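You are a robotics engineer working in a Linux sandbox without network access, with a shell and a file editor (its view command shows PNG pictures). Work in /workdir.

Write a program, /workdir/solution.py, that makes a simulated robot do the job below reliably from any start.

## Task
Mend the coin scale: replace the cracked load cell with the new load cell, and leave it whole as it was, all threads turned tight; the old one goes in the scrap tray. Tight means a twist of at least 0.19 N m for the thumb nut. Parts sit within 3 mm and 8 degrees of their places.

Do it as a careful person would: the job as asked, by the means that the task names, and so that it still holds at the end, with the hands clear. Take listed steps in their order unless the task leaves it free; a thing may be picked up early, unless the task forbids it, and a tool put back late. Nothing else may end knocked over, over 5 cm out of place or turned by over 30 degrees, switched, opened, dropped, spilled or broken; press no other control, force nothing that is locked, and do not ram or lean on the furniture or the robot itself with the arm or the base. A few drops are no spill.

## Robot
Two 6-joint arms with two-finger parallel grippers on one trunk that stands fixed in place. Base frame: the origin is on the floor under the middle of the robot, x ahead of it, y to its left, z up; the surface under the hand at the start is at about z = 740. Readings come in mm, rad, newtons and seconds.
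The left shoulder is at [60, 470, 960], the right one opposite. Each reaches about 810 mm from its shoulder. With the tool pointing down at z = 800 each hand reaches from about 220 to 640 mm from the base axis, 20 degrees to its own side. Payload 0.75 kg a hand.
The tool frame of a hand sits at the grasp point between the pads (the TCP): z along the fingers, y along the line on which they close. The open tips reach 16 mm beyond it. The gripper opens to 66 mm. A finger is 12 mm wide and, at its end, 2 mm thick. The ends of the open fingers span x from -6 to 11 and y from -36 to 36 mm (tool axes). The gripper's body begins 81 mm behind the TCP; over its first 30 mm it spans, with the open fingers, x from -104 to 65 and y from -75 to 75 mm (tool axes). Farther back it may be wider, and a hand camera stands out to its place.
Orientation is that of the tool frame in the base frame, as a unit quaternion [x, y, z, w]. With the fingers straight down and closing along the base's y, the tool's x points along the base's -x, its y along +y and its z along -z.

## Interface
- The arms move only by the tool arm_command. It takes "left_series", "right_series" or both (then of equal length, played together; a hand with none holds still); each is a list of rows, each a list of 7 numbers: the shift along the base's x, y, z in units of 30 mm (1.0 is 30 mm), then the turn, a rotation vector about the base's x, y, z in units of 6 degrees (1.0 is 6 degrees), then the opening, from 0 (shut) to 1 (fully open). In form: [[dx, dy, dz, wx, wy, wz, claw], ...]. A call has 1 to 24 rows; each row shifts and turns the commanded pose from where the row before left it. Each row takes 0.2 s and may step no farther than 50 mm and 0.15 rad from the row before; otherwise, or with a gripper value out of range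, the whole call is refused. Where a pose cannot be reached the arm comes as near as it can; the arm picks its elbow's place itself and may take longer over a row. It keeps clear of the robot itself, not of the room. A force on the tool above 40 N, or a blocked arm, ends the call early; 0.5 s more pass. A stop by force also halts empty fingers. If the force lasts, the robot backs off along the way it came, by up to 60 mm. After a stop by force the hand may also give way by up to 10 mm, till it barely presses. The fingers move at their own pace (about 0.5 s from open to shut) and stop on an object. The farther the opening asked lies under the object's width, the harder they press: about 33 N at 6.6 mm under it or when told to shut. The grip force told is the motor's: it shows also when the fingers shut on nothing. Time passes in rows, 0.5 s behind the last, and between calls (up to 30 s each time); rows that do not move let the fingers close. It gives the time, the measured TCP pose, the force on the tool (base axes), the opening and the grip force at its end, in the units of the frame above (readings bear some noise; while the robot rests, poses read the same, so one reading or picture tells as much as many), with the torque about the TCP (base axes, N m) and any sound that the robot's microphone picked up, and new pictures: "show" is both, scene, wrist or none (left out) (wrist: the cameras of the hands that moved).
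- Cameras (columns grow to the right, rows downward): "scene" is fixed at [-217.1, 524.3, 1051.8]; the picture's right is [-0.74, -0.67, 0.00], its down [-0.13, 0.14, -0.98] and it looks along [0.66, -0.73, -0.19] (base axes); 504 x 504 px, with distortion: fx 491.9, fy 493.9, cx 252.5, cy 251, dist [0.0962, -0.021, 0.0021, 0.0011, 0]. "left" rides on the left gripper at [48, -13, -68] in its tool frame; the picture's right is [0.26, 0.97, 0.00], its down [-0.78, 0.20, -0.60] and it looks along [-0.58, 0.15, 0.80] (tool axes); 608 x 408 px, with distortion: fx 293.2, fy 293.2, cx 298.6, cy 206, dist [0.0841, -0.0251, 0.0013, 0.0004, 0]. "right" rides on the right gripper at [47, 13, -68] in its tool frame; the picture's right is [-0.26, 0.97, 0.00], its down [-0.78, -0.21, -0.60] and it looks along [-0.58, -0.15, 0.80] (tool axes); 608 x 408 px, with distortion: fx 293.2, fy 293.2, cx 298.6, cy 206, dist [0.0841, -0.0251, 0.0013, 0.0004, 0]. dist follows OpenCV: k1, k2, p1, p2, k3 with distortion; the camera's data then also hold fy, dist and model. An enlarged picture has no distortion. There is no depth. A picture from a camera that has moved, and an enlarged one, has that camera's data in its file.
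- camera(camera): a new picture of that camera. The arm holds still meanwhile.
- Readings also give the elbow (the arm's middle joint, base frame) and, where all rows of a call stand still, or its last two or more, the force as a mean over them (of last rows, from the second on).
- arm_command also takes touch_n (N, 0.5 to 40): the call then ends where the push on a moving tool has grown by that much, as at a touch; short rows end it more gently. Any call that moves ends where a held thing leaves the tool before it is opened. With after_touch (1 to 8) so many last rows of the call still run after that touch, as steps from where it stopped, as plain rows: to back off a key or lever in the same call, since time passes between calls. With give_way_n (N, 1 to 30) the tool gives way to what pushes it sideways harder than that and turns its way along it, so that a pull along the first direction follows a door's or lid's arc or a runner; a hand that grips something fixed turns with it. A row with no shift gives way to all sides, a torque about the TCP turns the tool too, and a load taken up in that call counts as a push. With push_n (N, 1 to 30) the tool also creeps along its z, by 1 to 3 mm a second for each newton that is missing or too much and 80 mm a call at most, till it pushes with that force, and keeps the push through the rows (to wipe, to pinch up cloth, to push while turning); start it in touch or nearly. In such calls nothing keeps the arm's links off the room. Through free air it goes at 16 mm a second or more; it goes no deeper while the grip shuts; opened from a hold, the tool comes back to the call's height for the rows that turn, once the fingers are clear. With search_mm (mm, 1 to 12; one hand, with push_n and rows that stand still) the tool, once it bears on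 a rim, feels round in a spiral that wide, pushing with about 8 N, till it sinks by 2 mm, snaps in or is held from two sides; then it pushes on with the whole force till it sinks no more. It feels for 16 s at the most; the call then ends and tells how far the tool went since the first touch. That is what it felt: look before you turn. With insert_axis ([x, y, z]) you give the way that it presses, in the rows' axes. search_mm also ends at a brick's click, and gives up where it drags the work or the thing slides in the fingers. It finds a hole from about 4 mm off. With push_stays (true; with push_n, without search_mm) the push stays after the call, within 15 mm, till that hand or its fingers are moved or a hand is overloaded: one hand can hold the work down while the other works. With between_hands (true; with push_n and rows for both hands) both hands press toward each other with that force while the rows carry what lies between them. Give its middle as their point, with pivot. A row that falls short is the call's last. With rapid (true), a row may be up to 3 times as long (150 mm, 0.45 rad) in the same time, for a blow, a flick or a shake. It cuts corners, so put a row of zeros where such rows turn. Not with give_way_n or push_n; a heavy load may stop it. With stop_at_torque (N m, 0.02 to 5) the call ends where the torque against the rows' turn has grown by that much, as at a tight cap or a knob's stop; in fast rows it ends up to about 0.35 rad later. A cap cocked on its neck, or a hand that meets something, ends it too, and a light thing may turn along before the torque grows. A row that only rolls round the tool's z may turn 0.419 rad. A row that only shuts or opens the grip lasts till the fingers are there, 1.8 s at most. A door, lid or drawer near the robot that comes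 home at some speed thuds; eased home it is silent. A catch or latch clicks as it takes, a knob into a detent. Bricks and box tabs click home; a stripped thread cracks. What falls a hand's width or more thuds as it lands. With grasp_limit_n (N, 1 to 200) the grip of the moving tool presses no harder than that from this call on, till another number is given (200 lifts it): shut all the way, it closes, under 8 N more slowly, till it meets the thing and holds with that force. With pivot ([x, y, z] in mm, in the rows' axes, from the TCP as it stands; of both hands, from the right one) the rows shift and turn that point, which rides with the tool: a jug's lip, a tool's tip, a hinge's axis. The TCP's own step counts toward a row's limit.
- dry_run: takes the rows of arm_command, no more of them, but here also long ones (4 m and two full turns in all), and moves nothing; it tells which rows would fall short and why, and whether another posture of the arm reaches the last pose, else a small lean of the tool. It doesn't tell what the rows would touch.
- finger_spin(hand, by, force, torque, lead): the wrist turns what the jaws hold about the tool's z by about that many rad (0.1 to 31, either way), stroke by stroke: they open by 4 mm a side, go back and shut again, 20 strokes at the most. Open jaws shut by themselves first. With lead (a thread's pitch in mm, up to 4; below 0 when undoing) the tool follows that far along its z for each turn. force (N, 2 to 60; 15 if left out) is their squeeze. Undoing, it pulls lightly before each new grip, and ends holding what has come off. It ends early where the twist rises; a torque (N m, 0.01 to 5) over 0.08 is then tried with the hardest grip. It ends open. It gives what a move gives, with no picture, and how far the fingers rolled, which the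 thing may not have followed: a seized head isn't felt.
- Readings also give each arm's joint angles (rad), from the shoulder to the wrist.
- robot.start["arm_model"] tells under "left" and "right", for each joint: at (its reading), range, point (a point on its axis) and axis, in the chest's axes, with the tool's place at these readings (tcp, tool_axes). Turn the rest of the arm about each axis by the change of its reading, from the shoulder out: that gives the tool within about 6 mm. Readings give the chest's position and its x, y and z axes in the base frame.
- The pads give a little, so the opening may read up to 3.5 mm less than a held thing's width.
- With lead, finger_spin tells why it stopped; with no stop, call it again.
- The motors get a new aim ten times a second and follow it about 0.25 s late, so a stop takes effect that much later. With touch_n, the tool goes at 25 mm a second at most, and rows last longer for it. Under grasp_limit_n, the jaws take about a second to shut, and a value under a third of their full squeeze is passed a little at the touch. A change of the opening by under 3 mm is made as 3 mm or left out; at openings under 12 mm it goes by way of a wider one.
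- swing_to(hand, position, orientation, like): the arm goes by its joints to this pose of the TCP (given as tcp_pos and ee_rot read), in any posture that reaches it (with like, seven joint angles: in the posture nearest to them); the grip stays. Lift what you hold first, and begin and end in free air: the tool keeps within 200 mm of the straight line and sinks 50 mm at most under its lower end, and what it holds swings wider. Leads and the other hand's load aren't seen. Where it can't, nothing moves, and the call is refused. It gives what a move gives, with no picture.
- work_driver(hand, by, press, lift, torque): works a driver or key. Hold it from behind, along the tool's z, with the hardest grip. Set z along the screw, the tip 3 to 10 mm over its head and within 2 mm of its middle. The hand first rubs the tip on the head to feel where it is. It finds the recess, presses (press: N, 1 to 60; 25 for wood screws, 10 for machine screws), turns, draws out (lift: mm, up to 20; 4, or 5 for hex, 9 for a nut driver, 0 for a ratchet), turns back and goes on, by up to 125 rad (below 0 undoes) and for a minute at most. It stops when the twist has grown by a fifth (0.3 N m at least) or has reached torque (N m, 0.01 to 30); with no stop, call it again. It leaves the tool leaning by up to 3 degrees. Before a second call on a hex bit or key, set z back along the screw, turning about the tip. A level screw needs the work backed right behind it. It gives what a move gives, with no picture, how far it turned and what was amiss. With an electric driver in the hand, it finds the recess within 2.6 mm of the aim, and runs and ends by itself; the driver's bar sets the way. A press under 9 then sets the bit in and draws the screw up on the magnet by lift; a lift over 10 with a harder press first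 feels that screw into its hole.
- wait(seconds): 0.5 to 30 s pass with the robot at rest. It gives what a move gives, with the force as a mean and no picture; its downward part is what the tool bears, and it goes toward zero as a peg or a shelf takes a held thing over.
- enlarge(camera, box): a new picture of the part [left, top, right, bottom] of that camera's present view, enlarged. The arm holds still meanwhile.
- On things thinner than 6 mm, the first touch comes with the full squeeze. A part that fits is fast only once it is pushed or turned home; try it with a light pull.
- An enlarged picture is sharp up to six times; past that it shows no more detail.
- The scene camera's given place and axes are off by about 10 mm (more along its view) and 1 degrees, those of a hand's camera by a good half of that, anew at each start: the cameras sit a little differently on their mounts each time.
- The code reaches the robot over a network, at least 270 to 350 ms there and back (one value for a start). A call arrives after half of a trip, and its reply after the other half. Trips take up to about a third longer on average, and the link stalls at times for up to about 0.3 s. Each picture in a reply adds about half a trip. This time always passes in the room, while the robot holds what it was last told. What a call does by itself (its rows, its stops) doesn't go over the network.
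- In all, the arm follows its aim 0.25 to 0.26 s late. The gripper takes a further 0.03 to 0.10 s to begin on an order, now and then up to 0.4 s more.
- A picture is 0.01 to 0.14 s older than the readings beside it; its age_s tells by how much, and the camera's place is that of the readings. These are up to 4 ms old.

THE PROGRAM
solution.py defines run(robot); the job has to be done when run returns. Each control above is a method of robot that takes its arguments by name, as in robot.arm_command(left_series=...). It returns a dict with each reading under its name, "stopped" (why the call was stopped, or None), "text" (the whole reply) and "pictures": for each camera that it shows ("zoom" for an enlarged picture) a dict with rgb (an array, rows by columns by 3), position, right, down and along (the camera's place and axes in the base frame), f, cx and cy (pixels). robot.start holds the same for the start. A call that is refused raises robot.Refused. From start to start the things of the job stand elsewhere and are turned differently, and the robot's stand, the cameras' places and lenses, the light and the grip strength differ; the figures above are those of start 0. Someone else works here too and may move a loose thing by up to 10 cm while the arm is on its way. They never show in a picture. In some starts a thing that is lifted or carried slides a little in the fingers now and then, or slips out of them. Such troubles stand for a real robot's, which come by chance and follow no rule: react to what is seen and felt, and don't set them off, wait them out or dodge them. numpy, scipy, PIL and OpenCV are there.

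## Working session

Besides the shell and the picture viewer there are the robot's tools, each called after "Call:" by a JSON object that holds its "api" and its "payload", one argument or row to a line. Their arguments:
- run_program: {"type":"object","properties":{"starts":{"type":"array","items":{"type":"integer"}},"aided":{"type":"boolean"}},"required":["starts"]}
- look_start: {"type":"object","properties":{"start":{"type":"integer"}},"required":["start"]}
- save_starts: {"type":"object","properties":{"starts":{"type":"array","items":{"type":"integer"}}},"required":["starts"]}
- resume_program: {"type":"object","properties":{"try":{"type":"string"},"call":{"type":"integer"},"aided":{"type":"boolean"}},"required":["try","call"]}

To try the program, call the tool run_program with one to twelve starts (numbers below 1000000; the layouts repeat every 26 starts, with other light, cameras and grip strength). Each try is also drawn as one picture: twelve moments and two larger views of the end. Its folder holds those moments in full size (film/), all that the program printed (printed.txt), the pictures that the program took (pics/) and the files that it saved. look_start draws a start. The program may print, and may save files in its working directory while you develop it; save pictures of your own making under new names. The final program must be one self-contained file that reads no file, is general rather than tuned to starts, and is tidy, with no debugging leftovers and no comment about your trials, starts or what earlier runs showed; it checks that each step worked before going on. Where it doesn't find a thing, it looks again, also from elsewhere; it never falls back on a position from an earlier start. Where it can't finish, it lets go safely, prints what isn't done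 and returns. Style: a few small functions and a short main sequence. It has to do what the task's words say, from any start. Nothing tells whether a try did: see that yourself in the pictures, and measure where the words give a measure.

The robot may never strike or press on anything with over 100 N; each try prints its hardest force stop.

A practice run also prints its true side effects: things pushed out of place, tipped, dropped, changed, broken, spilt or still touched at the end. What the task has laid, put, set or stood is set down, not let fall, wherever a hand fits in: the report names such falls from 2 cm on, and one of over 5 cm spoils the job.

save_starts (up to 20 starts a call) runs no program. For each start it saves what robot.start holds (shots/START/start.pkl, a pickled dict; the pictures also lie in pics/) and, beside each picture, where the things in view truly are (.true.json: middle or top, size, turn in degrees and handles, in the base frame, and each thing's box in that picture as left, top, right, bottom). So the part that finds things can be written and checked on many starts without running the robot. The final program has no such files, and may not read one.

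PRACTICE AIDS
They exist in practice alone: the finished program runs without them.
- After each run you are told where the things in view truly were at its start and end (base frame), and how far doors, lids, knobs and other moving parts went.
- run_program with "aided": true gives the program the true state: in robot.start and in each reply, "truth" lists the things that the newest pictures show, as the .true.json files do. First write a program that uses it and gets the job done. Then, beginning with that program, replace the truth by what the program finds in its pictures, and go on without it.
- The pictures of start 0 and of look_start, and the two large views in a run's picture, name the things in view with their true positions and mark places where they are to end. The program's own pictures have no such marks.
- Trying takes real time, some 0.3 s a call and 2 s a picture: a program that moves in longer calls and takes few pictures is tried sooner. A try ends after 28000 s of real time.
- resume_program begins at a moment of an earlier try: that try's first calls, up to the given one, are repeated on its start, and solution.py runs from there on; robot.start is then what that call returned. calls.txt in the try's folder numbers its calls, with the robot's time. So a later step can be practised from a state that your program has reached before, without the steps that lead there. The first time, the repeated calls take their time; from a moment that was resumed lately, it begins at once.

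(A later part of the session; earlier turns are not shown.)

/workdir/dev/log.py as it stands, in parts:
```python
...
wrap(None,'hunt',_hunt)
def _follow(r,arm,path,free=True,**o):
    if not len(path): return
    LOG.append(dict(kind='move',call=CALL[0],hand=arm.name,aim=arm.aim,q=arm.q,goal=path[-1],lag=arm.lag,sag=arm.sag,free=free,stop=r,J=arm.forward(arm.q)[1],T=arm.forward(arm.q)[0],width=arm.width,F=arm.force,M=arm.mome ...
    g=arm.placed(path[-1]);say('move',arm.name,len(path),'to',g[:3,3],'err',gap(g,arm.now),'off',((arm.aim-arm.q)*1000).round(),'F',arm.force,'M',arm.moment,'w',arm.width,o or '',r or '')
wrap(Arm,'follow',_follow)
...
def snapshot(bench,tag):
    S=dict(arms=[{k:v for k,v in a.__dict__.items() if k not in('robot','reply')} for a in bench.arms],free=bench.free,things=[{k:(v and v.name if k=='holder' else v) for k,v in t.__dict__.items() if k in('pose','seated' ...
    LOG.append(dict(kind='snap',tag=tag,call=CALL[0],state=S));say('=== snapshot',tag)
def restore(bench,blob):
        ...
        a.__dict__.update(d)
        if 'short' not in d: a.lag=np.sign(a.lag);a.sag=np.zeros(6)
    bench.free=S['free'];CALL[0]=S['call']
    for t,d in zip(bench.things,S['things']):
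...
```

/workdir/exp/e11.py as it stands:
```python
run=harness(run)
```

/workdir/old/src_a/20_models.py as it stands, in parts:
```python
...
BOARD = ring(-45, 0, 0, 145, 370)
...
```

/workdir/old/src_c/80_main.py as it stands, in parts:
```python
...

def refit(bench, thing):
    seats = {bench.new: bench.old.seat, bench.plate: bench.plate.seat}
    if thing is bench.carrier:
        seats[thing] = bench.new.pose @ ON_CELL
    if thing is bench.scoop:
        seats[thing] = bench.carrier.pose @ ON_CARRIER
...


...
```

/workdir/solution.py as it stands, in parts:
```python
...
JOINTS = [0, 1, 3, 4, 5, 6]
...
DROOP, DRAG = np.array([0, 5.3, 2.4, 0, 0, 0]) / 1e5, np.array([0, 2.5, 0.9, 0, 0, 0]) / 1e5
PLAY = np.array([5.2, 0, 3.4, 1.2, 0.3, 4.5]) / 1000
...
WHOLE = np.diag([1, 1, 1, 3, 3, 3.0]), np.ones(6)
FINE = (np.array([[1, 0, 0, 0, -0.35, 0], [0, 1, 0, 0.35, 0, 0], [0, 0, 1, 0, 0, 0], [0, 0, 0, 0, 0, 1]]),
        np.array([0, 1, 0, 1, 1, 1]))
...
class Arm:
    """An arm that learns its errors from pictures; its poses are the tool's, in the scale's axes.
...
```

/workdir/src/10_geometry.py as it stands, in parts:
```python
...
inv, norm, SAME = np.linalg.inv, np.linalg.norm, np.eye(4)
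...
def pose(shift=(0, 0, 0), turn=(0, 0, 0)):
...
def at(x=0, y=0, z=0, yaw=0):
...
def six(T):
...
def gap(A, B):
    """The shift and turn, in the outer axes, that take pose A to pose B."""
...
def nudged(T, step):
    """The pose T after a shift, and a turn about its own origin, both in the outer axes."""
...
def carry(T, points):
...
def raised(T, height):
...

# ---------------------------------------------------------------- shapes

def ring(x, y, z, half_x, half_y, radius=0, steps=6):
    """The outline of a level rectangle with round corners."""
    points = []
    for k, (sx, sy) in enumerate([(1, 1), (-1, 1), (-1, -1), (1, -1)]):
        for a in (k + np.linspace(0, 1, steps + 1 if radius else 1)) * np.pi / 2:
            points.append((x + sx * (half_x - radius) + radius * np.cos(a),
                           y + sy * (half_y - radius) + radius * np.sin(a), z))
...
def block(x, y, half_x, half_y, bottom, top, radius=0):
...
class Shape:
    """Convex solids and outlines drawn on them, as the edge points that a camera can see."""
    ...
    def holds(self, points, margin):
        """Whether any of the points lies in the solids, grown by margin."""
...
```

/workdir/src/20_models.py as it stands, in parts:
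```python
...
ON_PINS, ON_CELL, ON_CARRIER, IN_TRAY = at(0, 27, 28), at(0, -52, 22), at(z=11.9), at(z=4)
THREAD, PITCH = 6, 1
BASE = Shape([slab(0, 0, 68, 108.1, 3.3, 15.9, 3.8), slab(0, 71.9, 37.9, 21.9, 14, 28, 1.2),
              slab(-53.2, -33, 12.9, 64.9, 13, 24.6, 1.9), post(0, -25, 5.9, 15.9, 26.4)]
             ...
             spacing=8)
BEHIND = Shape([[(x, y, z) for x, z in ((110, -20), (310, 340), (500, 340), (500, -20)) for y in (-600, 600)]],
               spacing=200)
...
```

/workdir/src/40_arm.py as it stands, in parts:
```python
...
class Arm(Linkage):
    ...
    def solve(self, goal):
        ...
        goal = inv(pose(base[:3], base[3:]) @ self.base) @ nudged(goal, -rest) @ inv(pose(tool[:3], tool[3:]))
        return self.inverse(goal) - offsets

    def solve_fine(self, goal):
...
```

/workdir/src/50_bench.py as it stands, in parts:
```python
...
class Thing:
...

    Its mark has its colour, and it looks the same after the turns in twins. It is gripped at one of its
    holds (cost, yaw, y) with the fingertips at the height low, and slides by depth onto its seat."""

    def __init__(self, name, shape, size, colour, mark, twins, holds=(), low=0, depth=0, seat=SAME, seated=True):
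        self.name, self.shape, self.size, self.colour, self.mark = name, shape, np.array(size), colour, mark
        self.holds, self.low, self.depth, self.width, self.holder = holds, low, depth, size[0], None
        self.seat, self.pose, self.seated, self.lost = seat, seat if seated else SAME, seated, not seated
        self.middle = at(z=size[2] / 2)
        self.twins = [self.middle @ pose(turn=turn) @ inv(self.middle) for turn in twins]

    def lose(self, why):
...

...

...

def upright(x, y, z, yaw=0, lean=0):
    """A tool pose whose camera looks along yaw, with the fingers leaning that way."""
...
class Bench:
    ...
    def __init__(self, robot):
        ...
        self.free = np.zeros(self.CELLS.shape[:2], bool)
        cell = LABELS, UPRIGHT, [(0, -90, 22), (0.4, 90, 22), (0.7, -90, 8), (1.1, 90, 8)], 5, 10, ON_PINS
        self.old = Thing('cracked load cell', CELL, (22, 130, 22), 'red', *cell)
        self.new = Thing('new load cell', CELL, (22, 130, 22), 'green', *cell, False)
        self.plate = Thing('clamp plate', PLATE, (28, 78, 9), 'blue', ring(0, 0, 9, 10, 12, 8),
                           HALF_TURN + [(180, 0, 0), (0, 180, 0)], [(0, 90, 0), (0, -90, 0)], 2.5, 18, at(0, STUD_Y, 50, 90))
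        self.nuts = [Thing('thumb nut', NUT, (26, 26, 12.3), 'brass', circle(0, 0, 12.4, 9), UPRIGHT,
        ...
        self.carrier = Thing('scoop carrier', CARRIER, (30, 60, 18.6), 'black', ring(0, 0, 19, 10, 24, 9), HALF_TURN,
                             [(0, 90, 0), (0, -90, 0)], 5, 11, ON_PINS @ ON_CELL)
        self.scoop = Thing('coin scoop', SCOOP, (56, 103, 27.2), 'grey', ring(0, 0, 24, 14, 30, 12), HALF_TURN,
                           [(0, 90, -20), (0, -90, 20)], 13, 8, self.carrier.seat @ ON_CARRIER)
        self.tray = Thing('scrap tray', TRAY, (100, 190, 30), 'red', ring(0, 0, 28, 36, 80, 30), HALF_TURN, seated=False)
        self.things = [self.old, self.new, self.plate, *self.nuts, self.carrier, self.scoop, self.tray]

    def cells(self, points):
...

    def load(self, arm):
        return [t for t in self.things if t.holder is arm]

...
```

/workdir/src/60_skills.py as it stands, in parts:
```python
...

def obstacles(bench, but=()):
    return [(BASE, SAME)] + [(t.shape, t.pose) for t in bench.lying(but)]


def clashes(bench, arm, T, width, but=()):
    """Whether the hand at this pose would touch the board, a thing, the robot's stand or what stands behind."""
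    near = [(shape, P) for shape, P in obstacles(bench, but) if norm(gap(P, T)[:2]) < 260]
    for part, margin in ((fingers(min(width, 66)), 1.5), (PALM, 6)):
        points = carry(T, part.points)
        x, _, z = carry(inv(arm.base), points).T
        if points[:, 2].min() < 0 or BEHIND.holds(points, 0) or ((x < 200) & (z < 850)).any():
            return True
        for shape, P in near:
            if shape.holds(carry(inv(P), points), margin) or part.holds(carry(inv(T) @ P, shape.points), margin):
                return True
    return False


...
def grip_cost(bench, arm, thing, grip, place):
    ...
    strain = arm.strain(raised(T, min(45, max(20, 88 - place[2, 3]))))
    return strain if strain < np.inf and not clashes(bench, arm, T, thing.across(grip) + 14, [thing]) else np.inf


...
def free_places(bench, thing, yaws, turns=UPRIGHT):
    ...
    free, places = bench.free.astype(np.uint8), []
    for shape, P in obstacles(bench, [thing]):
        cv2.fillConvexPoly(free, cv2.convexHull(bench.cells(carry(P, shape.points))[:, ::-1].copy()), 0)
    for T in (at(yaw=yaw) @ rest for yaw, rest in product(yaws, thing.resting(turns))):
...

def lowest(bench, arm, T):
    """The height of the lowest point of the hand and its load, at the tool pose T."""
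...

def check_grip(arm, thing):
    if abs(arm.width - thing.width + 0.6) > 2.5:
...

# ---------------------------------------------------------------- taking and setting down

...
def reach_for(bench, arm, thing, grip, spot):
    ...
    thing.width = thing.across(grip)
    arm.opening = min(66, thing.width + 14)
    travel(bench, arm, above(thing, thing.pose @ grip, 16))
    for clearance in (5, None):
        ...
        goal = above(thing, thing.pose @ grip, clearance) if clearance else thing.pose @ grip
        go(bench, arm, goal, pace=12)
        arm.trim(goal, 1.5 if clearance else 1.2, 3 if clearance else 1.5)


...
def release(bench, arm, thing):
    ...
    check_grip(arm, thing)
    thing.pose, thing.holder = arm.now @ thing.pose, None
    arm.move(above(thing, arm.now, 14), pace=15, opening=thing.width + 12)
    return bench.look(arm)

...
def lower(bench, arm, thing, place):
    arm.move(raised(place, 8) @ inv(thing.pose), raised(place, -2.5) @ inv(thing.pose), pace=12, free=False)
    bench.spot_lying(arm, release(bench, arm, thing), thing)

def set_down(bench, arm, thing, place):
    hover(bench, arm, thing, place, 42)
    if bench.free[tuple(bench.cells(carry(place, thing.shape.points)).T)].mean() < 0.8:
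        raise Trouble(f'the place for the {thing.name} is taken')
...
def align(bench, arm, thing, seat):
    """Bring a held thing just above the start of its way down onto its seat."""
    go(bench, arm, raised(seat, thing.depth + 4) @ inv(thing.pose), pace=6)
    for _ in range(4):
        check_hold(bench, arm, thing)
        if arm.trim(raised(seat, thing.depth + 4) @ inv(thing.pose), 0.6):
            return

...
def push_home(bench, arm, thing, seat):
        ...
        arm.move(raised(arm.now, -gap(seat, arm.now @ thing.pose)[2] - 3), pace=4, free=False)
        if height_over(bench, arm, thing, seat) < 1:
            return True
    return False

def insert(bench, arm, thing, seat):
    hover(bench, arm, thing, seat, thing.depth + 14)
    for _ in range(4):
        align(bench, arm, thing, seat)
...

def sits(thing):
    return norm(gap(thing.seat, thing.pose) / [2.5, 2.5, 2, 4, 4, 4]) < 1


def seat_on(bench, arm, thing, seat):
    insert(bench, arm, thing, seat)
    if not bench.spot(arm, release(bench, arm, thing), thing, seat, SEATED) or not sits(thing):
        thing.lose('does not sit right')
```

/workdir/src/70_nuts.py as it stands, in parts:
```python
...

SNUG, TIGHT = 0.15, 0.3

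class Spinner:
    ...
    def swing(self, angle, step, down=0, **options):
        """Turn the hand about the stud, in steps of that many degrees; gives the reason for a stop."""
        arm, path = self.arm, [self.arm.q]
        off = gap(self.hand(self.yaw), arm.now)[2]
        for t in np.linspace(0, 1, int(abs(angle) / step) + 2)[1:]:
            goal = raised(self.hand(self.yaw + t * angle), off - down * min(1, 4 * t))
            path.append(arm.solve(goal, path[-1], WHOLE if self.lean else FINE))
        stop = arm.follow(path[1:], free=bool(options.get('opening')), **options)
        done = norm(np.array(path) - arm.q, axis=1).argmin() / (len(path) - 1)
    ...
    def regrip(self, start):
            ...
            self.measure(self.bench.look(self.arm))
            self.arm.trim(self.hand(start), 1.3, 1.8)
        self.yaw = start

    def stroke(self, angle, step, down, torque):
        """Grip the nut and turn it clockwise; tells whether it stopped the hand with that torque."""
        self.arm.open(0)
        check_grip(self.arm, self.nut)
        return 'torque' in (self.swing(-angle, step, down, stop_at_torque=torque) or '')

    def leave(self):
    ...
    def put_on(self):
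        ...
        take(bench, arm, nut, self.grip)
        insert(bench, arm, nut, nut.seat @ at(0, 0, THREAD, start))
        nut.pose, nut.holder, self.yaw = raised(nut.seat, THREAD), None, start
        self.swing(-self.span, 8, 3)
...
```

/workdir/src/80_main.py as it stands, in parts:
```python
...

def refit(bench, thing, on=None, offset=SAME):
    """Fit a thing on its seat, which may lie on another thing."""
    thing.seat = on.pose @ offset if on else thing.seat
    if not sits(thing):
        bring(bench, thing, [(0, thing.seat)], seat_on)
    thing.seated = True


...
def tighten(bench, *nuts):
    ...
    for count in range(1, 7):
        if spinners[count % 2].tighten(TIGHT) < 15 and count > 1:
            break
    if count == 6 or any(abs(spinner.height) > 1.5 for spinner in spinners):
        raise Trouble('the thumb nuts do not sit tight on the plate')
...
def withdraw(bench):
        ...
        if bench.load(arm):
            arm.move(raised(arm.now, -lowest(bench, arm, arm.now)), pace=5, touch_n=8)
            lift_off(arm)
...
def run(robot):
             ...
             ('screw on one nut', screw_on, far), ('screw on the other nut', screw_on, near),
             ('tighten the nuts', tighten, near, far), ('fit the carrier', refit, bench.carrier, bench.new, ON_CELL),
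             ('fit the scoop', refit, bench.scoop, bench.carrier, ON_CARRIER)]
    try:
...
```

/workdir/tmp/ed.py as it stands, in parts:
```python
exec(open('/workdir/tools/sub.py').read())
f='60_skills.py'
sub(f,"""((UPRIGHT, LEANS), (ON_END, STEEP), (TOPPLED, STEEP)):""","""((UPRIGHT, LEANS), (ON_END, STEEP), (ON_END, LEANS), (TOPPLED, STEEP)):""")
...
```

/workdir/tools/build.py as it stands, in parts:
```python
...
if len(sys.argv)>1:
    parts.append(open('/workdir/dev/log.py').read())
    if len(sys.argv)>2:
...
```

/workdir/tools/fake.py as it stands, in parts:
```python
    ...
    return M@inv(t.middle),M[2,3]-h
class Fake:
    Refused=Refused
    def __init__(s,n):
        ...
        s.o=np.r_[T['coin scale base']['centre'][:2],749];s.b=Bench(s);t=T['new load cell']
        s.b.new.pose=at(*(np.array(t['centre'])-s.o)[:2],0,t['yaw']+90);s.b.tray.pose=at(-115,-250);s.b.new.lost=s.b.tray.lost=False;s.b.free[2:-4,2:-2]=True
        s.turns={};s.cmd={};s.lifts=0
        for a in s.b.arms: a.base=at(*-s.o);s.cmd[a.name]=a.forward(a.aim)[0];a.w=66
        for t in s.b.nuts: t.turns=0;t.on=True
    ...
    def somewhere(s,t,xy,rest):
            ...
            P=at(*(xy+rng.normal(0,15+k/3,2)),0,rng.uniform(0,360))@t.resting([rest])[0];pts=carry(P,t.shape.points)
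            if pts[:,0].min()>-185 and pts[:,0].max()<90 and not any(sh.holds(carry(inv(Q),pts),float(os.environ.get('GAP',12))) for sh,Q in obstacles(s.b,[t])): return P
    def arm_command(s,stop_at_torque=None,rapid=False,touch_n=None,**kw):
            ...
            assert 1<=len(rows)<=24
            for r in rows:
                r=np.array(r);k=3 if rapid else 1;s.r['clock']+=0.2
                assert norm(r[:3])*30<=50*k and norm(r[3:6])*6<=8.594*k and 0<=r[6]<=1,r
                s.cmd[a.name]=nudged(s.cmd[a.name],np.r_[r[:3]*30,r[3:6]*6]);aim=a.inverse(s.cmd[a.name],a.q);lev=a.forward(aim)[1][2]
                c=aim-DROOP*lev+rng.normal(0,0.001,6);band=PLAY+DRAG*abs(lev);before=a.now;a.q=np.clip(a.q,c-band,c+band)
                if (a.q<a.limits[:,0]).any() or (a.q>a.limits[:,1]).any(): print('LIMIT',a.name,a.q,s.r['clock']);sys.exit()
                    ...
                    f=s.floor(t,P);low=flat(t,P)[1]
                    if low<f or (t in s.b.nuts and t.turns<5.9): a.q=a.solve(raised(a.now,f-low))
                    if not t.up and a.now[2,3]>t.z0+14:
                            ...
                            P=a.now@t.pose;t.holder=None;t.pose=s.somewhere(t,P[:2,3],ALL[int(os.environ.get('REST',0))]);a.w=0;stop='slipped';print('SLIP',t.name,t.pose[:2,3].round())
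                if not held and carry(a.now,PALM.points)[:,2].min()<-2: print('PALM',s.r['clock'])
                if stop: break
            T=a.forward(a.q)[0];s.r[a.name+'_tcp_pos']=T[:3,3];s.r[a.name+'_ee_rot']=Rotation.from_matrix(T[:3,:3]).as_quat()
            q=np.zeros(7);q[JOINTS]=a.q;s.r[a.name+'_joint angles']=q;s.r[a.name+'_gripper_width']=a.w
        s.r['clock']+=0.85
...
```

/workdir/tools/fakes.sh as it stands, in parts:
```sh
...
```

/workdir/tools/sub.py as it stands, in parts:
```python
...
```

```bash
cd /workdir; python3 - <<'E'
exec(open('tools/sub.py').read())
sub('40_arm.py','''        return self.inverse(goal) - offsets
''','''        return (self.inverse(goal) - offsets + np.pi) % (2 * np.pi) - np.pi
''')
sub('20_models.py','''BEHIND = Shape(''','''BOARD, TABLE = Shape([block(-45, 0, 145, 370, -9, 0)], spacing=200), -9
BEHIND = Shape(''')
sub('60_skills.py','''def obstacles(bench, but=()):
    return [(BASE, SAME)] + [(t.shape, t.pose) for t in bench.lying(but)]


def clashes(bench, arm, T, width, but=()):
    """Whether the hand at this pose would touch the board, a thing, the robot's stand or what stands behind."""
    near = [(shape, P) for shape, P in obstacles(bench, but) if norm(gap(P, T)[:2]) < 260]
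    for part, margin in ((fingers(min(width, 66)), 1.5), (PALM, 6)):
        points = carry(T, part.points)
        x, _, z = carry(inv(arm.base), points).T
        if points[:, 2].min() < 0 or BEHIND.holds(points, 0) or ((x < 200) & (z < 850)).any():
            return True
        for shape, P in near:
            if shape.holds(carry(inv(P), points), margin) or part.holds(carry(inv(T) @ P, shape.points), margin):
                return True
    return False
''','''def clashes(bench, arm, T, width, but=(), tight=False):
    """Whether the hand at this pose would touch the table, a thing, the robot's stand or what stands behind."""
    for part, margin in ((fingers(min(width, 66)), 1.5 - 2.5 * tight), (PALM, 6 - 3 * tight)):
        points = carry(T, part.points)
        x, _, z = carry(inv(arm.base), points).T
        if (points[:, 2].min() < TABLE or BOARD.holds(points, 0) or BEHIND.holds(points, -45 * tight)
                or ((x < 200) & (z < 850)).any()):
            return True
        for shape, P in bench.obstacles(but):
            if overlap(points, carry(P, shape.points), 25) and (
                    shape.holds(carry(inv(P), points), margin) or part.holds(carry(inv(T) @ P, shape.points), margin)):
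                return True
    return False


def leeway(bench, arm, thing, grip, place):
    """By how much the fingers can open round the thing at that place; 0 where they do not fit."""
    for spare in (14, 7):
        if not clashes(bench, arm, place @ grip, thing.across(grip) + spare, [thing], spare < 14):
            return spare
    return 0
''')
sub('10_geometry.py','''# ---------------------------------------------------------------- shapes

''','''# ---------------------------------------------------------------- shapes

def overlap(points, others, margin):
    """Whether the boxes round two sets of points come that near."""
    return (points.min(0) < others.max(0) + margin).all() and (others.min(0) < points.max(0) + margin).all()


''')
sub('60_skills.py','''    return strain if strain < np.inf and not clashes(bench, arm, T, thing.across(grip) + 14, [thing]) else np.inf
''','''    return strain + {14: 0, 7: 5, 0: np.inf}[leeway(bench, arm, thing, grip, place)] if strain < np.inf else np.inf
''')
sub('60_skills.py','''    for shape, P in obstacles(bench, [thing]):
        cv2''','''    for shape, P in bench.obstacles([thing]):
        cv2''')
sub('50_bench.py','''    def load(self, arm):
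''','''    def obstacles(self, but=()):
        return [(BASE, SAME)] + [(t.shape, t.pose) for t in self.lying(but)]

    def load(self, arm):
''')
s=open('src/60_skills.py').read()
a=s.index('def lowest(');b=s.index('def check_grip')
s=s[:a]+'''def hand_points(bench, arm):
    """Points on the hand and its load, in the tool's axes."""
    hand = fingers(round(max(arm.width, arm.opening)))
    return np.vstack([hand.points, *hand.corners, PALM.points] + [carry(t.pose, t.shape.points) for t in bench.load(arm)])


'''+s[b:]
a=s.index('def go(');b=s.index('# ---------------------------------------------------------------- taking and setting')
s=s[:a]+'''def check_move(bench, arm, stop):
    """A move has to run to its end, with the load still in the hand."""
    for thing in bench.load(arm):
        check_grip(arm, thing)
    if stop:
        raise Trouble(f'the {arm.name} hand was stopped on its way')


def go(bench, arm, *goals, **options):
    check_move(bench, arm, arm.move(*goals, **options))


def arch(bench, arm, way):
    """The poses of a way, raised so that the hand and its load pass over all that lies along it."""
    boxes = np.array([(c.min(0), c.max(0)) for shape, P in bench.obstacles() for c in (carry(P, c) for c in shape.corners)])
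    hand, least, heights = hand_points(bench, arm), 18 if bench.load(arm) else 38, []
    for T in way:
        points = carry(T, hand)
        over = ((points[:, None, :2] > boxes[:, 0, :2] - 20) & (points[:, None, :2] < boxes[:, 1, :2] + 20)).all(2)
        heights.append(T[2, 3] + max(0, ((over * boxes[:, 1, 2]).max(1).clip(least) + 12 - points[:, 2]).max()))
    heights = np.minimum(np.maximum.accumulate(heights), np.maximum.accumulate(heights[::-1])[::-1])
    apart = np.abs(np.subtract.outer(*[np.arange(len(way))] * 2))
    return [raised(T, z - T[2, 3]) for T, z in zip(way, (heights - 15 * (apart - 1).clip(0)).max(1))]


def travel(bench, arm, goal):
    """Go up, across and down to a pose; slowly and low with a load."""
    for other in bench.arms:
        if other is not arm:
            rest(other)
    start, pace = arm.now, 22 if bench.load(arm) else 30
    if norm(gap(start, goal)[:2]) < 15 and norm(gap(start, goal)[3:]) < 10:
        return go(bench, arm, goal)
    way = arch(bench, arm, [start] + arm.line(start, goal, pace))
    way = arm.line(start, way[0], pace) + way[1:-1] + arm.line(way[-1], goal, pace)
    check_move(bench, arm, arm.follow([arm.solve(T) for T in way]))


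'''+s[b:]
open('src/60_skills.py','w').write(s)
sub('60_skills.py','''    arm.opening = min(66, thing.width + 14)
''','''    arm.opening = min(66, thing.width + max(7, leeway(bench, arm, thing, grip, thing.pose)))
''')
sub('60_skills.py','''        go(bench, arm, goal, pace=12)
        arm.trim(goal, 1.5 if clearance else 1.2, 3 if clearance else 1.5)
''','''        go(bench, arm, arm.run_up(goal), goal, pace=12)
        arm.trim(goal, 2 if clearance else 1.5, 3 if clearance else 1.8)
''')
sub('60_skills.py','''    thing.pose, thing.holder = arm.now @ thing.pose, None
    arm.move(above(thing, arm.now, 14), pace=15, opening=thing.width + 12)
''','''    spare = np.clip(leeway(bench, arm, thing, inv(thing.pose), arm.now @ thing.pose), 7, 12)
    thing.pose, thing.holder = arm.now @ thing.pose, None
    arm.move(above(thing, arm.now, 14), pace=15, opening=thing.width + spare)
''')
sub('60_skills.py','''    arm.move(raised(place, 8) @ inv(thing.pose), raised(place, -2.5) @ inv(thing.pose), pace=12, free=False)
''','''    goal = raised(place, -3) @ inv(thing.pose)
    arm.move(arm.run_up(raised(goal, 5)), goal, pace=10, free=False)
''')
sub('60_skills.py','''    hover(bench, arm, thing, place, 42)
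    if bench''','''    hover(bench, arm, thing, place, 30)
    if bench''')
sub('60_skills.py','''    go(bench, arm, raised(seat, thing.depth + 4) @ inv(thing.pose), pace=6)
    for _ in range(4):
        check_hold(bench, arm, thing)
        if arm.trim(raised(seat, thing.depth + 4) @ inv(thing.pose), 0.6):
''','''    goal = raised(seat, thing.depth + 4) @ inv(thing.pose)
    go(bench, arm, arm.run_up(goal), goal, pace=6)
    for _ in range(4):
        check_hold(bench, arm, thing)
        if arm.trim(raised(seat, thing.depth + 4) @ inv(thing.pose), 0.7, 2.2):
''')
sub('60_skills.py','''        if height_over(bench, arm, thing, seat) < 1:
''','''        if height_over(bench, arm, thing, seat) < 2:
''')
sub('60_skills.py','''def insert(bench, arm, thing, seat):
    hover(bench, arm, thing, seat, thing.depth + 14)
    for _ in range(4):''','''def insert(bench, arm, thing, seat):
    for _ in range(4):''')
sub('60_skills.py','''def sits(thing):
    return norm(gap(thing.seat, thing.pose) / [2.5, 2.5, 2, 4, 4, 4]) < 1


def seat_on(bench, arm, thing, seat):
    insert(bench, arm, thing, seat)
    if not bench.spot(arm, release(bench, arm, thing), thing, seat, SEATED) or not sits(thing):
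        thing.lose('does not sit right')''','''def seat_on(bench, arm, thing, seat):
    """Fit a held thing on its seat, after a last look at the thing that bears it."""
    photo, under = hover(bench, arm, thing, seat, thing.depth + 14), thing.under
    if under and bench.spot(arm, photo, under, under.pose, SEATED):
        under.snug()
    insert(bench, arm, thing, thing.seat)
    if not bench.spot(arm, release(bench, arm, thing), thing, thing.seat, SEATED) or not thing.sits:
        thing.lose('does not sit right')''')
sub('50_bench.py','''    holds (cost, yaw, y) with the fingertips at the height low, and slides by depth onto its seat."""

    def __init__(self, name, shape, size, colour, mark, twins, holds=(), low=0, depth=0, seat=SAME, seated=True):
        self.name, self.shape, self.size, self.colour, self.mark = name, shape, np.array(size), colour, mark
        self.holds, self.low, self.depth, self.width, self.holder = holds, low, depth, size[0], None
        self.seat, self.pose, self.seated, self.lost = seat, seat if seated else SAME, seated, not seated
        self.middle = at(z=size[2] / 2)
        self.twins = [self.middle @ pose(turn=turn) @ inv(self.middle) for turn in twins]
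''','''    holds (cost, yaw, y) with the fingertips at the height low, and slides by depth onto its seat,
    which lies at mount on the thing under it, or on the scale."""

    def __init__(self, name, shape, size, colour, mark, twins, holds=(), low=0, depth=0, mount=SAME, under=None):
        self.name, self.shape, self.size, self.colour, self.mark = name, shape, np.array(size), colour, mark
        self.holds, self.low, self.depth, self.mount, self.under = holds, low, depth, mount, under
        self.pose, self.seated, self.lost, self.width, self.holder = self.seat, True, False, size[0], None
        self.middle = at(z=size[2] / 2)
        self.twins = [self.middle @ pose(turn=turn) @ inv(self.middle) for turn in twins]

    @property
    def seat(self):
        return (self.under.pose if self.under.seated else self.under.seat) @ self.mount if self.under else self.mount

    @property
    def sits(self):
        return (np.abs(gap(self.seat, self.pose)) < [3, 3, 2.8, 6, 6, 6]).all()

    def snug(self):
        """Put its pose right for a thing on its seat, which leaves it play only sideways and in yaw."""
        off = six(inv(self.seat) @ self.pose)
        self.pose, self.seated = self.seat @ at(off[0], yaw=off[5]), True
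''')
sub('50_bench.py','''        self.new = Thing('new load cell', CELL, (22, 130, 22), 'green', *cell, False)
''','''        self.new = Thing('new load cell', CELL, (22, 130, 22), 'green', *cell)
''')
sub('50_bench.py','''[(0, 90, 0), (0, -90, 0)], 5, 11, ON_PINS @ ON_CELL)''','''across(0, 0, 18), 5, 11, ON_CELL, self.new)''')
sub('50_bench.py','''[(0, 90, -20), (0, -90, 20)], 13, 8, self.carrier.seat @ ON_CARRIER)''','''[(0, 90, -20), (0, -90, 20)] + across(1.5, 34), 13, 8, ON_CARRIER, self.carrier)''')
sub('50_bench.py','''[(0, 90, 0), (0, -90, 0)], 2.5, 18,''','''across(0, 0, 24), 2.5, 18,''')
sub('50_bench.py',''', HALF_TURN, seated=False)
        self.things = [self.old, self.new, self.plate, *self.nuts, self.carrier, self.scoop, self.tray]
''',''', HALF_TURN)
        self.things = [self.old, self.new, self.plate, *self.nuts, self.carrier, self.scoop, self.tray]
        for thing, y in ((self.new, 200), (self.tray, -200)):
            thing.pose, thing.seated, thing.lost = at(y=y), False, True
''')
E
grep -n "across" src/*.py
```

```text
src/30_photo.py:64:        """The tone's slope across the direction (nx, ny), less that along it."""
src/30_photo.py:66:        across = (xx * nx * nx + 2 * xy * nx * ny + yy * ny * ny).clip(0)
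src/30_photo.py:67:        return (np.sqrt(across) - 1.5 * np.sqrt((xx + yy - across).clip(0))).clip(0)
src/50_bench.py:43:    def across(self, grip):
src/50_bench.py:90:                           HALF_TURN + [(180, 0, 0), (0, 180, 0)], across(0, 0, 24), 2.5, 18, at(0, STUD_Y, 50, 90))
src/50_bench.py:94:                             across(0, 0, 18), 5, 11, ON_CELL, self.new)
src/50_bench.py:96:                           [(0, 90, -20), (0, -90, 20)] + across(1.5, 34), 13, 8, ON_CARRIER, self.carrier)
src/60_skills.py:24:        if not clashes(bench, arm, place @ grip, thing.across(grip) + spare, [thing], spare < 14):
src/60_skills.py:160:    """Go up, across and down to a pose; slowly and low with a load."""
src/60_skills.py:183:    thing.width = thing.across(grip)
```

```bash
cd /workdir; python3 - <<'E'
exec(open('tools/sub.py').read())
sub('50_bench.py',"across(0, 0, 24), 2.5","sideways((0, 0), (2, -24), (2, 24)), 2.5")
sub('50_bench.py',"across(0, 0, 18), 5","sideways((0, 0), (2, -18), (2, 18)), 5")
sub('50_bench.py',"[(0, 90, -20), (0, -90, 20)] + across(1.5, 34), 13","[(0, 90, -20), (0, -90, 20)] + sideways((2, 0)), 13")
sub('50_bench.py',"[(0, -90, 22), (0.4, 90, 22), (0.7, -90, 8), (1.1, 90, 8)], 5","sideways((0, 22), (0.7, 8), (3, -22), (3, 40)), 5")
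sub('50_bench.py','''def upright(x, y, z, yaw=0, lean=0):''','''def sideways(*spots):
    """The holds across a thing at these (cost, y), with the camera on either side."""
    return [(cost + 0.4 * (yaw > 0), yaw, y) for (cost, y), yaw in product(spots, (-90, 90))]


def upright(x, y, z, yaw=0, lean=0):''')
sub('70_nuts.py','''        arm, path = self.arm, [self.arm.q]
        off = gap(self.hand(self.yaw), arm.now)[2]
        for t in np.linspace(0, 1, int(abs(angle) / step) + 2)[1:]:
            goal = raised(self.hand(self.yaw + t * angle), off - down * min(1, 4 * t))
            path.append(arm.solve(goal, path[-1], WHOLE if self.lean else FINE))
''','''        arm, path = self.arm, [self.arm.q]
        off = np.clip(gap(self.hand(self.yaw), arm.now)[2], -1.5, 2)
        for t in np.linspace(0, 1, int(abs(angle) / step) + 2)[1:]:
            goal = raised(self.hand(self.yaw + t * angle), off - down * min(1, 4 * t))
            path.append(arm.solve(goal) if self.lean else arm.solve_fine(goal))
''')
sub('70_nuts.py','''        insert(bench, arm, nut, nut.seat @ at(0, 0, THREAD, start))
''','''        seat = nut.seat @ at(0, 0, THREAD, start)
        hover(bench, arm, nut, seat, nut.depth + 14)
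        insert(bench, arm, nut, seat)
''')
sub('70_nuts.py','''            self.arm.trim(self.hand(start), 1.3, 1.8)
''','''            self.arm.trim(self.hand(start), 1.6, 2)
''')
sub('70_nuts.py','''        return 'torque' in (self.swing(-angle, step, down, stop_at_torque=torque) or '')
''','''        stop = self.swing(-angle, step, down, stop_at_torque=torque)
        return 'torque' in (stop or '')
''')
sub('80_main.py','''def refit(bench, thing, on=None, offset=SAME):
    """Fit a thing on its seat, which may lie on another thing."""
    thing.seat = on.pose @ offset if on else thing.seat
    if not sits(thing):
        bring(bench, thing, [(0, thing.seat)], seat_on)
    thing.seated = True
''','''def refit(bench, thing):
    if not thing.sits:
        bring(bench, thing, [(0, thing.seat)], seat_on)
    thing.snug()
''')
sub('80_main.py',"tighten(TIGHT) < 15 and","tighten(TIGHT) < 35 and")
sub('80_main.py',"abs(spinner.height) > 1.5","abs(spinner.height) > 2.2")
sub('80_main.py',"refit, bench.carrier, bench.new, ON_CELL)","refit, bench.carrier)")
sub('80_main.py',"refit, bench.scoop, bench.carrier, ON_CARRIER)","refit, bench.scoop)")
sub('80_main.py',"-lowest(bench, arm, arm.now)","-carry(arm.now, hand_points(bench, arm))[:, 2].min()")
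E
for r in 42 48 49 40; do echo == $r; grep -n "TIGHT\|stopped in" runs/020_start$r/log.txt | grep -v "^.*arm_command" | sed 's/to \[.*F \[/F [/' | cut -c1-230 | head -24; done
```

```text
== 42
934:[568 1062s] move left 15 F [-2.4  1.2 -0.5] M [ 0.11 -0.11 -0.31] w 24.2 {'stop_at_torque': 0.3} stopped in row 13 (left hand): the torque grew by the amount asked; the commanded pose is now the measured one
956:[578 1074s] move left 23 F [ 3.3 -1.6  1.6] M [ 0.12  0.06 -0.22] w 24.6 {'stop_at_torque': 0.15} stopped in row 3 (left hand): the torque grew by the amount asked; the commanded pose is now the measured one
962:[580 1076s] TIGHT -28.0 0.15 turned 1 height 0.39
975:[588 1088s] move left 23 F [-1.9  2.1  0.6] M [-0.1   0.04 -0.23] w 24.2 {'stop_at_torque': 0.3} stopped in row 8 (left hand): the torque grew by the amount asked; the commanded pose is now the measured one
981:[590 1090s] TIGHT 28.0 0.3 turned 31 height 0.33
994:[598 1102s] move left 23 F [-2.1  1.7  0.7] M [ 0.05 -0.08 -0.22] w 24.2 {'stop_at_torque': 0.3} stopped in row 3 (left hand): the torque grew by the amount asked; the commanded pose is now the measured one
1000:[600 1104s] TIGHT -28.0 0.3 turned 11 height -1.07
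== 48
628:[377 764s] move left 23 F [-0.5  1.6 -0.5] M [-0.06 -0.03 -0.36] w 25.0 {'stop_at_torque': 0.15} stopped in row 3 (left hand): the torque grew by the amount asked; the commanded pose is now the measured one
634:[379 766s] TIGHT -28.0 0.15 turned 3 height 0.32
648:[388 780s] move left 23 F [ 1.2 -0.6 -0.7] M [ 0.12  0.02 -0.25] w 24.2 {'stop_at_torque': 0.3} stopped in row 6 (left hand): the torque grew by the amount asked; the commanded pose is now the measured one
654:[390 782s] TIGHT 28.0 0.3 turned 23 height -0.06
667:[398 794s] move left 23 F [ 0.5 -1.2  1.9] M [ 0.03  0.08 -0.18] w 24.3 {'stop_at_torque': 0.3} stopped in row 6 (left hand): the torque grew by the amount asked; the commanded pose is now the measured one
673:[400 797s] TIGHT -28.0 0.3 turned 20 height 0.32
685:[407 808s] move left 23 F [-0.4  1.2 -0.2] M [ 0.04 -0.02 -0.26] w 24.2 {'stop_at_torque': 0.3} stopped in row 7 (left hand): the torque grew by the amount asked; the commanded pose is now the measured one
691:[409 810s] TIGHT 28.0 0.3 turned 25 height -0.57
704:[417 823s] move left 23 F [ 2.2 -1.7  0.2] M [ 0.06  0.02 -0.21] w 24.2 {'stop_at_torque': 0.3} stopped in row 5 (left hand): the torque grew by the amount asked; the commanded pose is now the measured one
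710:[419 825s] TIGHT -28.0 0.3 turned 20 height 0.37
722:[426 837s] move left 23 F [ 2.5 -0.9  1.1] M [ 0.06  0.05 -0.25] w 24.3 {'stop_at_torque': 0.3} stopped in row 8 (left hand): the torque grew by the amount asked; the commanded pose is now the measured one
728:[428 839s] TIGHT 28.0 0.3 turned 29 height -0.56
741:[436 851s] move left 23 F [ 1.1 -0.2  1.5] M [ 0.06  0.06 -0.23] w 24.3 {'stop_at_torque': 0.3} stopped in row 6 (left hand): the torque grew by the amount asked; the commanded pose is now the measured one
747:[438 853s] TIGHT -28.0 0.3 turned 20 height 0.25
764:[447 866s] move left 23 F [ 2.3 -1.5  1. ] M [-0.01  0.03 -0.35] w 24.8 {'stop_at_torque': 0.15} stopped in row 3 (left hand): the torque grew by the amount asked; the commanded pose is now the measured one
770:[449 868s] TIGHT -28.0 0.15 turned 3 height 0.16
782:[456 878s] move left 23 F [ 0.6 -1.2  3.2] M [ 0.04  0.09 -0.3 ] w 24.2 {'stop_at_torque': 0.3} stopped in row 3 (left hand): the torque grew by the amount asked; the commanded pose is now the measured one
788:[458 880s] TIGHT 28.0 0.3 turned 3 height -0.47
800:[465 891s] move left 23 F [ 1.2 -0.5  0.3] M [ 0.01  0.05 -0.24] w 24.2 {'stop_at_torque': 0.3} stopped in row 5 (left hand): the torque grew by the amount asked; the commanded pose is now the measured one
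806:[467 893s] TIGHT -28.0 0.3 turned 20 height 0.45
820:[476 905s] move left 23 F [ 1.1 -1.2  2.5] M [ 0.07  0.1  -0.23] w 24.2 {'stop_at_torque': 0.3} stopped in row 3 (left hand): the torque grew by the amount asked; the commanded pose is now the measured one
826:[478 907s] TIGHT 28.0 0.3 turned 3 height -1.36
== 49
784:[467 946s] move left 23 F [ 0.4 -0.2  2.6] M [-0.06  0.03 -0.26] w 24.4 {'stop_at_torque': 0.15} stopped in row 22 (left hand): the torque grew by the amount asked; the commanded pose is now the measured one
790:[469 948s] TIGHT -28.0 0.15 turned 95 height 0.64
804:[478 963s] move left 23 F [-5.2  5.2 -0.3] M [-0.08 -0.03 -0.24] w 24.2 {'stop_at_torque': 0.3} stopped in row 6 (left hand): the torque grew by the amount asked; the commanded pose is now the measured one
810:[480 965s] TIGHT 28.0 0.3 turned 22 height 0.04
825:[490 978s] move left 23 F [-0.2 -0.2 -0.5] M [ 0.05  0.05 -0.27] w 24.2 {'stop_at_torque': 0.3} stopped in row 3 (left hand): the torque grew by the amount asked; the commanded pose is now the measured one
831:[492 980s] TIGHT -28.0 0.3 turned 10 height 0.94
== 40
965:[576 1208s] move left 23 F [-2.7  3.2 -0.3] M [-0.18  0.07 -0.24] w 24.3 {'stop_at_torque': 0.15} stopped in row 16 (left hand): the torque grew by the amount asked; the commanded pose is now the measured one
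971:[578 1210s] TIGHT -28.0 0.15 turned 290 height -1.39
983:[585 1228s] move left 23 F [ 2.8 -3.2  3.1] M [ 0.04  0.08 -0.21] w 24.1 {'stop_at_torque': 0.3} stopped in row 22 (left hand): the torque grew by the amount asked; the commanded pose is now the measured one
989:[587 1230s] TIGHT 28.0 0.3 turned 101 height -0.34
1002:[595 1243s] move left 23 F [0.1 0.7 0.1] M [-0.02 -0.05 -0.22] w 24.1 {'stop_at_torque': 0.3} stopped in row 4 (left hand): the torque grew by the amount asked; the commanded pose is now the measured one
1008:[597 1245s] TIGHT -28.0 0.3 turned 13 height -0.04
2271:[1399 2215s] move right 21 F [ 0.4  0.9 -1. ] M [ 0.05 -0.04 -0.01] w 29.4 {'touch_n': 8} stopped in row 7 (right hand): the force on the tool changed by as much as was asked; the commanded pose now lies on the row's line, as
```

```bash
cd /workdir; python3 - <<'E'
exec(open('tools/sub.py').read())
sub('70_nuts.py',"SNUG, TIGHT = 0.15, 0.3","SNUG, TIGHT = 0.15, 0.27")
sub('70_nuts.py','''        """Grip the nut and turn it clockwise; tells whether it stopped the hand with that torque."""''','''        """Grip the nut and turn it clockwise; tells whether it has stood up to that torque."""''')
sub('70_nuts.py',"return 'torque' in (stop or '')","return 'torque' in (stop or '') or (not stop and -self.arm.reply[self.arm.name + '_moment'][2] > max(torque, TIGHT))")
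F='/workdir/tools/fake.py'
sub(F,"s.cmd[a.name]=a.forward(a.aim)[0];a.w=66","s.cmd[a.name]=nudged(a.aim,rng.normal(0,[1.5,1.5,2,.3,.3,.4])-[0,0,3,0,0,0]);a.w=66;a.g=1+rng.normal(0,0.2,6);a.dg=1+rng.normal(0,0.08,6)")
sub(F,"            for r in rows:\n","            noise=np.r_[rng.normal(0,0.5,3),0,0,0];jn=rng.normal(0,SCATTER);Fz=1.0\n            for r in rows:\n")
sub(F,"aim=a.inverse(s.cmd[a.name],a.q);lev=a.forward(aim)[1][2]","aim=ik(a,nudged(s.cmd[a.name],noise))+jn;lev=a.forward(aim)[1][2]")
sub(F,"c=aim-DROOP*lev+rng.normal(0,0.001,6);band=PLAY+DRAG*abs(lev)","c=aim-DROOP*lev*a.dg;band=(PLAY+DRAG*abs(lev))*a.g")
sub(F,"if low<f or (t in s.b.nuts and t.turns<5.9): a.q=a.solve(raised(a.now,f-low))","if low<f or (t in s.b.nuts and t.turns<5.9): a.q=ik(a,inv(a.base)@raised(a.now,f-low));Fz=2+f-low")
sub(F,"                if not held and carry(a.now,PALM.points)[:,2].min()<-2: print('PALM',s.r['clock'])\n                if stop: break\n",
"""                if os.environ.get('HIT'):
                    pts=carry(a.now,np.vstack([fingers(round(max(a.w,1))).points,PALM.points]+[carry(t.pose,t.shape.points) for t in held]))
                    for nm,sh,Q in [('base',BASE,SAME),('board',BOARD,SAME),('behind',BEHIND,SAME)]+[(t.name,t.shape,t.pose) for t in s.b.lying()]:
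                        if (nm=='behind' or overlap(pts,carry(Q,sh.points),0)) and sh.holds(carry(inv(Q),pts),-2.0) and s.hit!=(nm,CALL[0]): s.hit=nm,CALL[0];print('HIT',nm,CALL[0],[t.name for t in held])
                if stop:
                    s.cmd[a.name]=a.forward(a.q+0.85*DROOP*lev+rng.normal(0,UPSET*0.7))[0];break
            s.r[a.name+'_contact_force']=[0,0,Fz]""" + "\n")
sub(F,"q=np.zeros(7);q[JOINTS]=a.q;","q=np.zeros(7);q[JOINTS]=(a.q-KINK+rng.normal(0,0.0005,6))*np.where(np.array(AXES)==2,-a.side,1);")
sub(F,"class Fake:\n","""def ik(a,T):
    x,y,z=carry(T,(0,0,-a.hand))-a.shoulder[:3,3];A,B=a.upper,a.fore;c=(x*x+y*y+z*z-A*A-B*B)/(2*A*B)
    if c>1: print('UNREACHABLE',CALL[0])
    bend=np.arccos(min(c,1));yaw,pitch=np.arctan2(y,x),np.arctan2(np.hypot(x,y),z)-np.arctan2(B*np.sin(bend),A+B*np.cos(bend))
    M=(at(yaw=np.degrees(yaw))@pose(turn=(0,np.degrees(pitch+bend),0))).T@T
    return np.array([yaw,pitch,bend,np.arctan2(M[1,2],M[0,2]),np.arccos(M[2,2]),np.arctan2(M[2,1],-M[2,0])])
class Fake:
    hit=None
""")
sub(F,"obstacles(s.b,[t])","s.b.obstacles([t])")
sub(F,"s.b.new.lost=s.b.tray.lost=False;","s.b.new.lost=s.b.tray.lost=False;s.b.carrier.under=s.b.scoop.under=None;s.b.carrier.mount=s.b.carrier.pose;s.b.scoop.mount=s.b.scoop.pose;")
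L='/workdir/dev/log.py'
sub(L,"aim=arm.aim,q=arm.q","aim=arm.aim,rub=arm.rub,q=arm.q")
sub(L,"'off',((arm.aim-arm.q)*1000).round(),","'bend %.2f'%arm.q[2],")
sub(L,"def _follow(","Arm.force=property(lambda a:np.array(a.reply[a.name+'_contact_force']));Arm.moment=property(lambda a:np.array(a.reply[a.name+'_moment']))\ndef _follow(")
sub(L,"        if 'short' not in d: a.lag=np.sign(a.lag);a.sag=np.zeros(6)\n","")
sub(L,"'lost','seat','width'","'lost','width'")
E
python3 tools/build.py exp/e11.py; time HIT=1 tools/fakes.sh 0 1
```

```text
HIT base 67 ['thumb nut']
HIT base 77 ['thumb nut']
HIT base 80 ['thumb nut']
HIT base 82 ['thumb nut']
HIT base 84 ['thumb nut']
HIT base 110 ['thumb nut']
HIT base 111 ['thumb nut']
HIT base 133 ['thumb nut']
HIT base 144 ['thumb nut']
HIT base 147 ['thumb nut']
HIT base 151 ['thumb nut']
HIT base 261 ['thumb nut']
HIT base 273 ['thumb nut']
HIT base 274 ['thumb nut']
HIT base 281 ['thumb nut']
HIT base 282 ['thumb nut']
HIT base 307 ['thumb nut']
HIT thumb nut 310 []
Trouble: the thumb nut is not in the fingers.
HIT thumb nut 311 []
HIT base 363 ['thumb nut']
HIT base 369 ['thumb nut']
0 OK 952s calls 450 cpu 13 [(-0.08), (-0.08)]
HIT base 61 ['thumb nut']
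HIT base 70 ['thumb nut']
HIT base 75 ['thumb nut']
HIT base 77 ['thumb nut']
HIT base 98 ['thumb nut']
HIT base 101 ['thumb nut']
HIT base 114 ['thumb nut']
HIT base 229 ['thumb nut']
HIT base 233 ['thumb nut']
HIT base 234 ['thumb nut']
HIT base 276 ['thumb nut']
HIT base 277 ['thumb nut']
HIT base 285 ['thumb nut']
HIT base 290 ['thumb nut']
HIT new load cell 358 ['scoop carrier']
1 OK 757s calls 384 cpu 13 [(-0.08), (-0.08)]
real	0m13.697s
user	0m26.672s
sys	0m0.175s
```

```bash
cd /workdir; grep -n "SPINNER\|DONE" tmp/fake/log_0.txt; awk '/^\[(29[6-9]|30[0-9]|31[0-1]) /' tmp/fake/log_0.txt | cut -c1-200
```

```text
34:[40 93s] DONE 1 put_aside coin scoop
48:[53 117s] DONE 2 put_aside scoop carrier
49:[53 117s] SPINNER left lean 0 span 320 middle 310
117:[92 214s] DONE 3 unscrew thumb nut
118:[92 214s] SPINNER left lean 20 span 150 middle 315
244:[163 397s] DONE 4 unscrew thumb nut
259:[177 420s] DONE 5 put_aside clamp plate
276:[193 454s] DONE 6 scrap cracked load cell
306:[218 496s] DONE 7 refit new load cell
333:[239 526s] DONE 8 refit clamp plate
334:[239 526s] SPINNER left lean 20 span 150 middle 315
455:[319 703s] SPINNER left lean 20 span 150 middle 315
474:[330 724s] DONE 9 screw_on thumb nut
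475:[330 724s] SPINNER left lean 0 span 320 middle 310
545:[376 827s] DONE 10 screw_on thumb nut
546:[376 827s] SPINNER left lean 0 span 320 middle 310
547:[376 827s] SPINNER left lean 20 span 150 middle 315
602:[408 882s] DONE 11 tighten thumb nut
629:[428 917s] DONE 12 refit scoop carrier
657:[449 948s] DONE 13 refit coin scoop
[296 654s]   spot thumb nut True
[296 654s] HEIGHT 1.83 True yaw 389.76411187112194
[297 656s] open left 0 -> 25.4 0.2 F [0. 0. 2.] M [-0.03 -0.05  0.02] at [23.69 69.24 83.25]
[298 660s] move left 17 to [30.05 75.55 82.25] err [-0.73  0.69  0.57  0.1  -0.06  0.03] bend 0.52 F [0.   0.   3.45] M [-0.03 -0.05  0.02] w 25.4 {'stop_at_torque': 0.27} 
[298 660s] SWING -150 step 9 down 1.0 -> yaw 240.0 off [-0.73  0.69  0.07  0.1  -0.06 -0.  ]
[299 664s] move left 13 to [24.45 69.95 82.82] err [-0.27 -1.17  0.33 -0.11 -0.07 -0.14] bend 0.53 F [0.   0.   2.01] M [-0.03 -0.05  0.02] w 38.0 {'opening': np.float64(38.0)} 
[299 664s] SWING 150 step 12 down 0.0 -> yaw 389.9 off [-0.26 -1.18  0.39 -0.11 -0.07  0.  ]
[300 665s]   spot thumb nut True
[300 665s] HEIGHT 1.42 True yaw 389.8602179222224
[301 666s] open left 0 -> 25.4 0.2 F [0. 0. 2.] M [-0.03 -0.05  0.02] at [24.09 68.83 83.12]
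[302 670s] move left 17 to [30.05 75.55 82.12] err [-0.21  1.52  0.61  0.2  -0.11 -0.34] bend 0.52 F [0.   0.   2.91] M [-0.03 -0.05  0.02] w 25.4 {'stop_at_torque': 0.27} 
[302 670s] SWING -150 step 9 down 1.0 -> yaw 239.7 off [-0.23  1.53  0.39  0.2  -0.11 -0.  ]
[303 674s] move left 13 to [24.45 69.95 82.73] err [ 0.95  0.29  0.86  0.05 -0.09 -0.22] bend 0.53 F [0.   0.   2.14] M [-0.03 -0.05  0.02] w 38.0 {'opening': np.float64(38.0)} 
[303 674s] SWING 150 step 12 down 0.0 -> yaw 389.8 off [ 0.96  0.27  1.25  0.05 -0.09  0.  ]
[304 675s]   spot thumb nut True
[304 675s] HEIGHT 1.00 True yaw 389.7792935595332
[305 676s] open left 0 -> 25.4 0.2 F [0.   0.   1.99] M [-0.03 -0.05  0.02] at [25.64 68.86 82.95]
[306 680s] move left 17 to [30.05 75.55 81.95] err [ 0.37  1.28  0.64  0.14 -0.17 -0.27] bend 0.52 F [0.   0.   2.98] M [-0.03 -0.05  0.02] w 25.4 {'stop_at_torque': 0.27} 
[306 680s] SWING -150 step 9 down 1.0 -> yaw 239.7 off [ 0.35  1.29  0.67  0.14 -0.17 -0.  ]
[307 684s] move left 13 to [24.45 69.95 82.59] err [1.3  2.74 0.28 0.27 0.   0.15] bend 0.53 F [0.   0.   2.39] M [-0.03 -0.05  0.02] w 38.0 {'opening': np.float64(38.0)} 
[307 684s] SWING 150 step 12 down 0.0 -> yaw 390.1 off [ 1.29  2.75  0.95  0.27  0.   -0.  ]
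[308 685s]   spot thumb nut True
[308 685s] HEIGHT 0.58 True yaw 390.148009959556
[309 686s] move left 1 to [24.58 70.12 82.86] err [-0.58  0.29  0.13  0.12  0.16  0.22] bend 0.53 F [0. 0. 1.] M [-0.03 -0.05  0.02] w 38.0  
[310 687s] open left 0 -> 0.0 0.2 F [0. 0. 1.] M [-0.03 -0.05  0.02] at [24.03 70.15 84.58]
[310 687s] TROUBLE the thumb nut is not in the fingers ['attempt', 'attempt', 'screw_on', 'run_down', 'stroke', 'check_grip', 'lose']
[311 689s] move left 3 to [ 24.03  70.15 114.58] err [-0.35 -0.68 -0.2  -0.48 -0.06  0.33] bend 0.48 F [0. 0. 1.] M [-0.03 -0.05  0.02] w 10.0 {'opening': np.float64(10.0)} 
```

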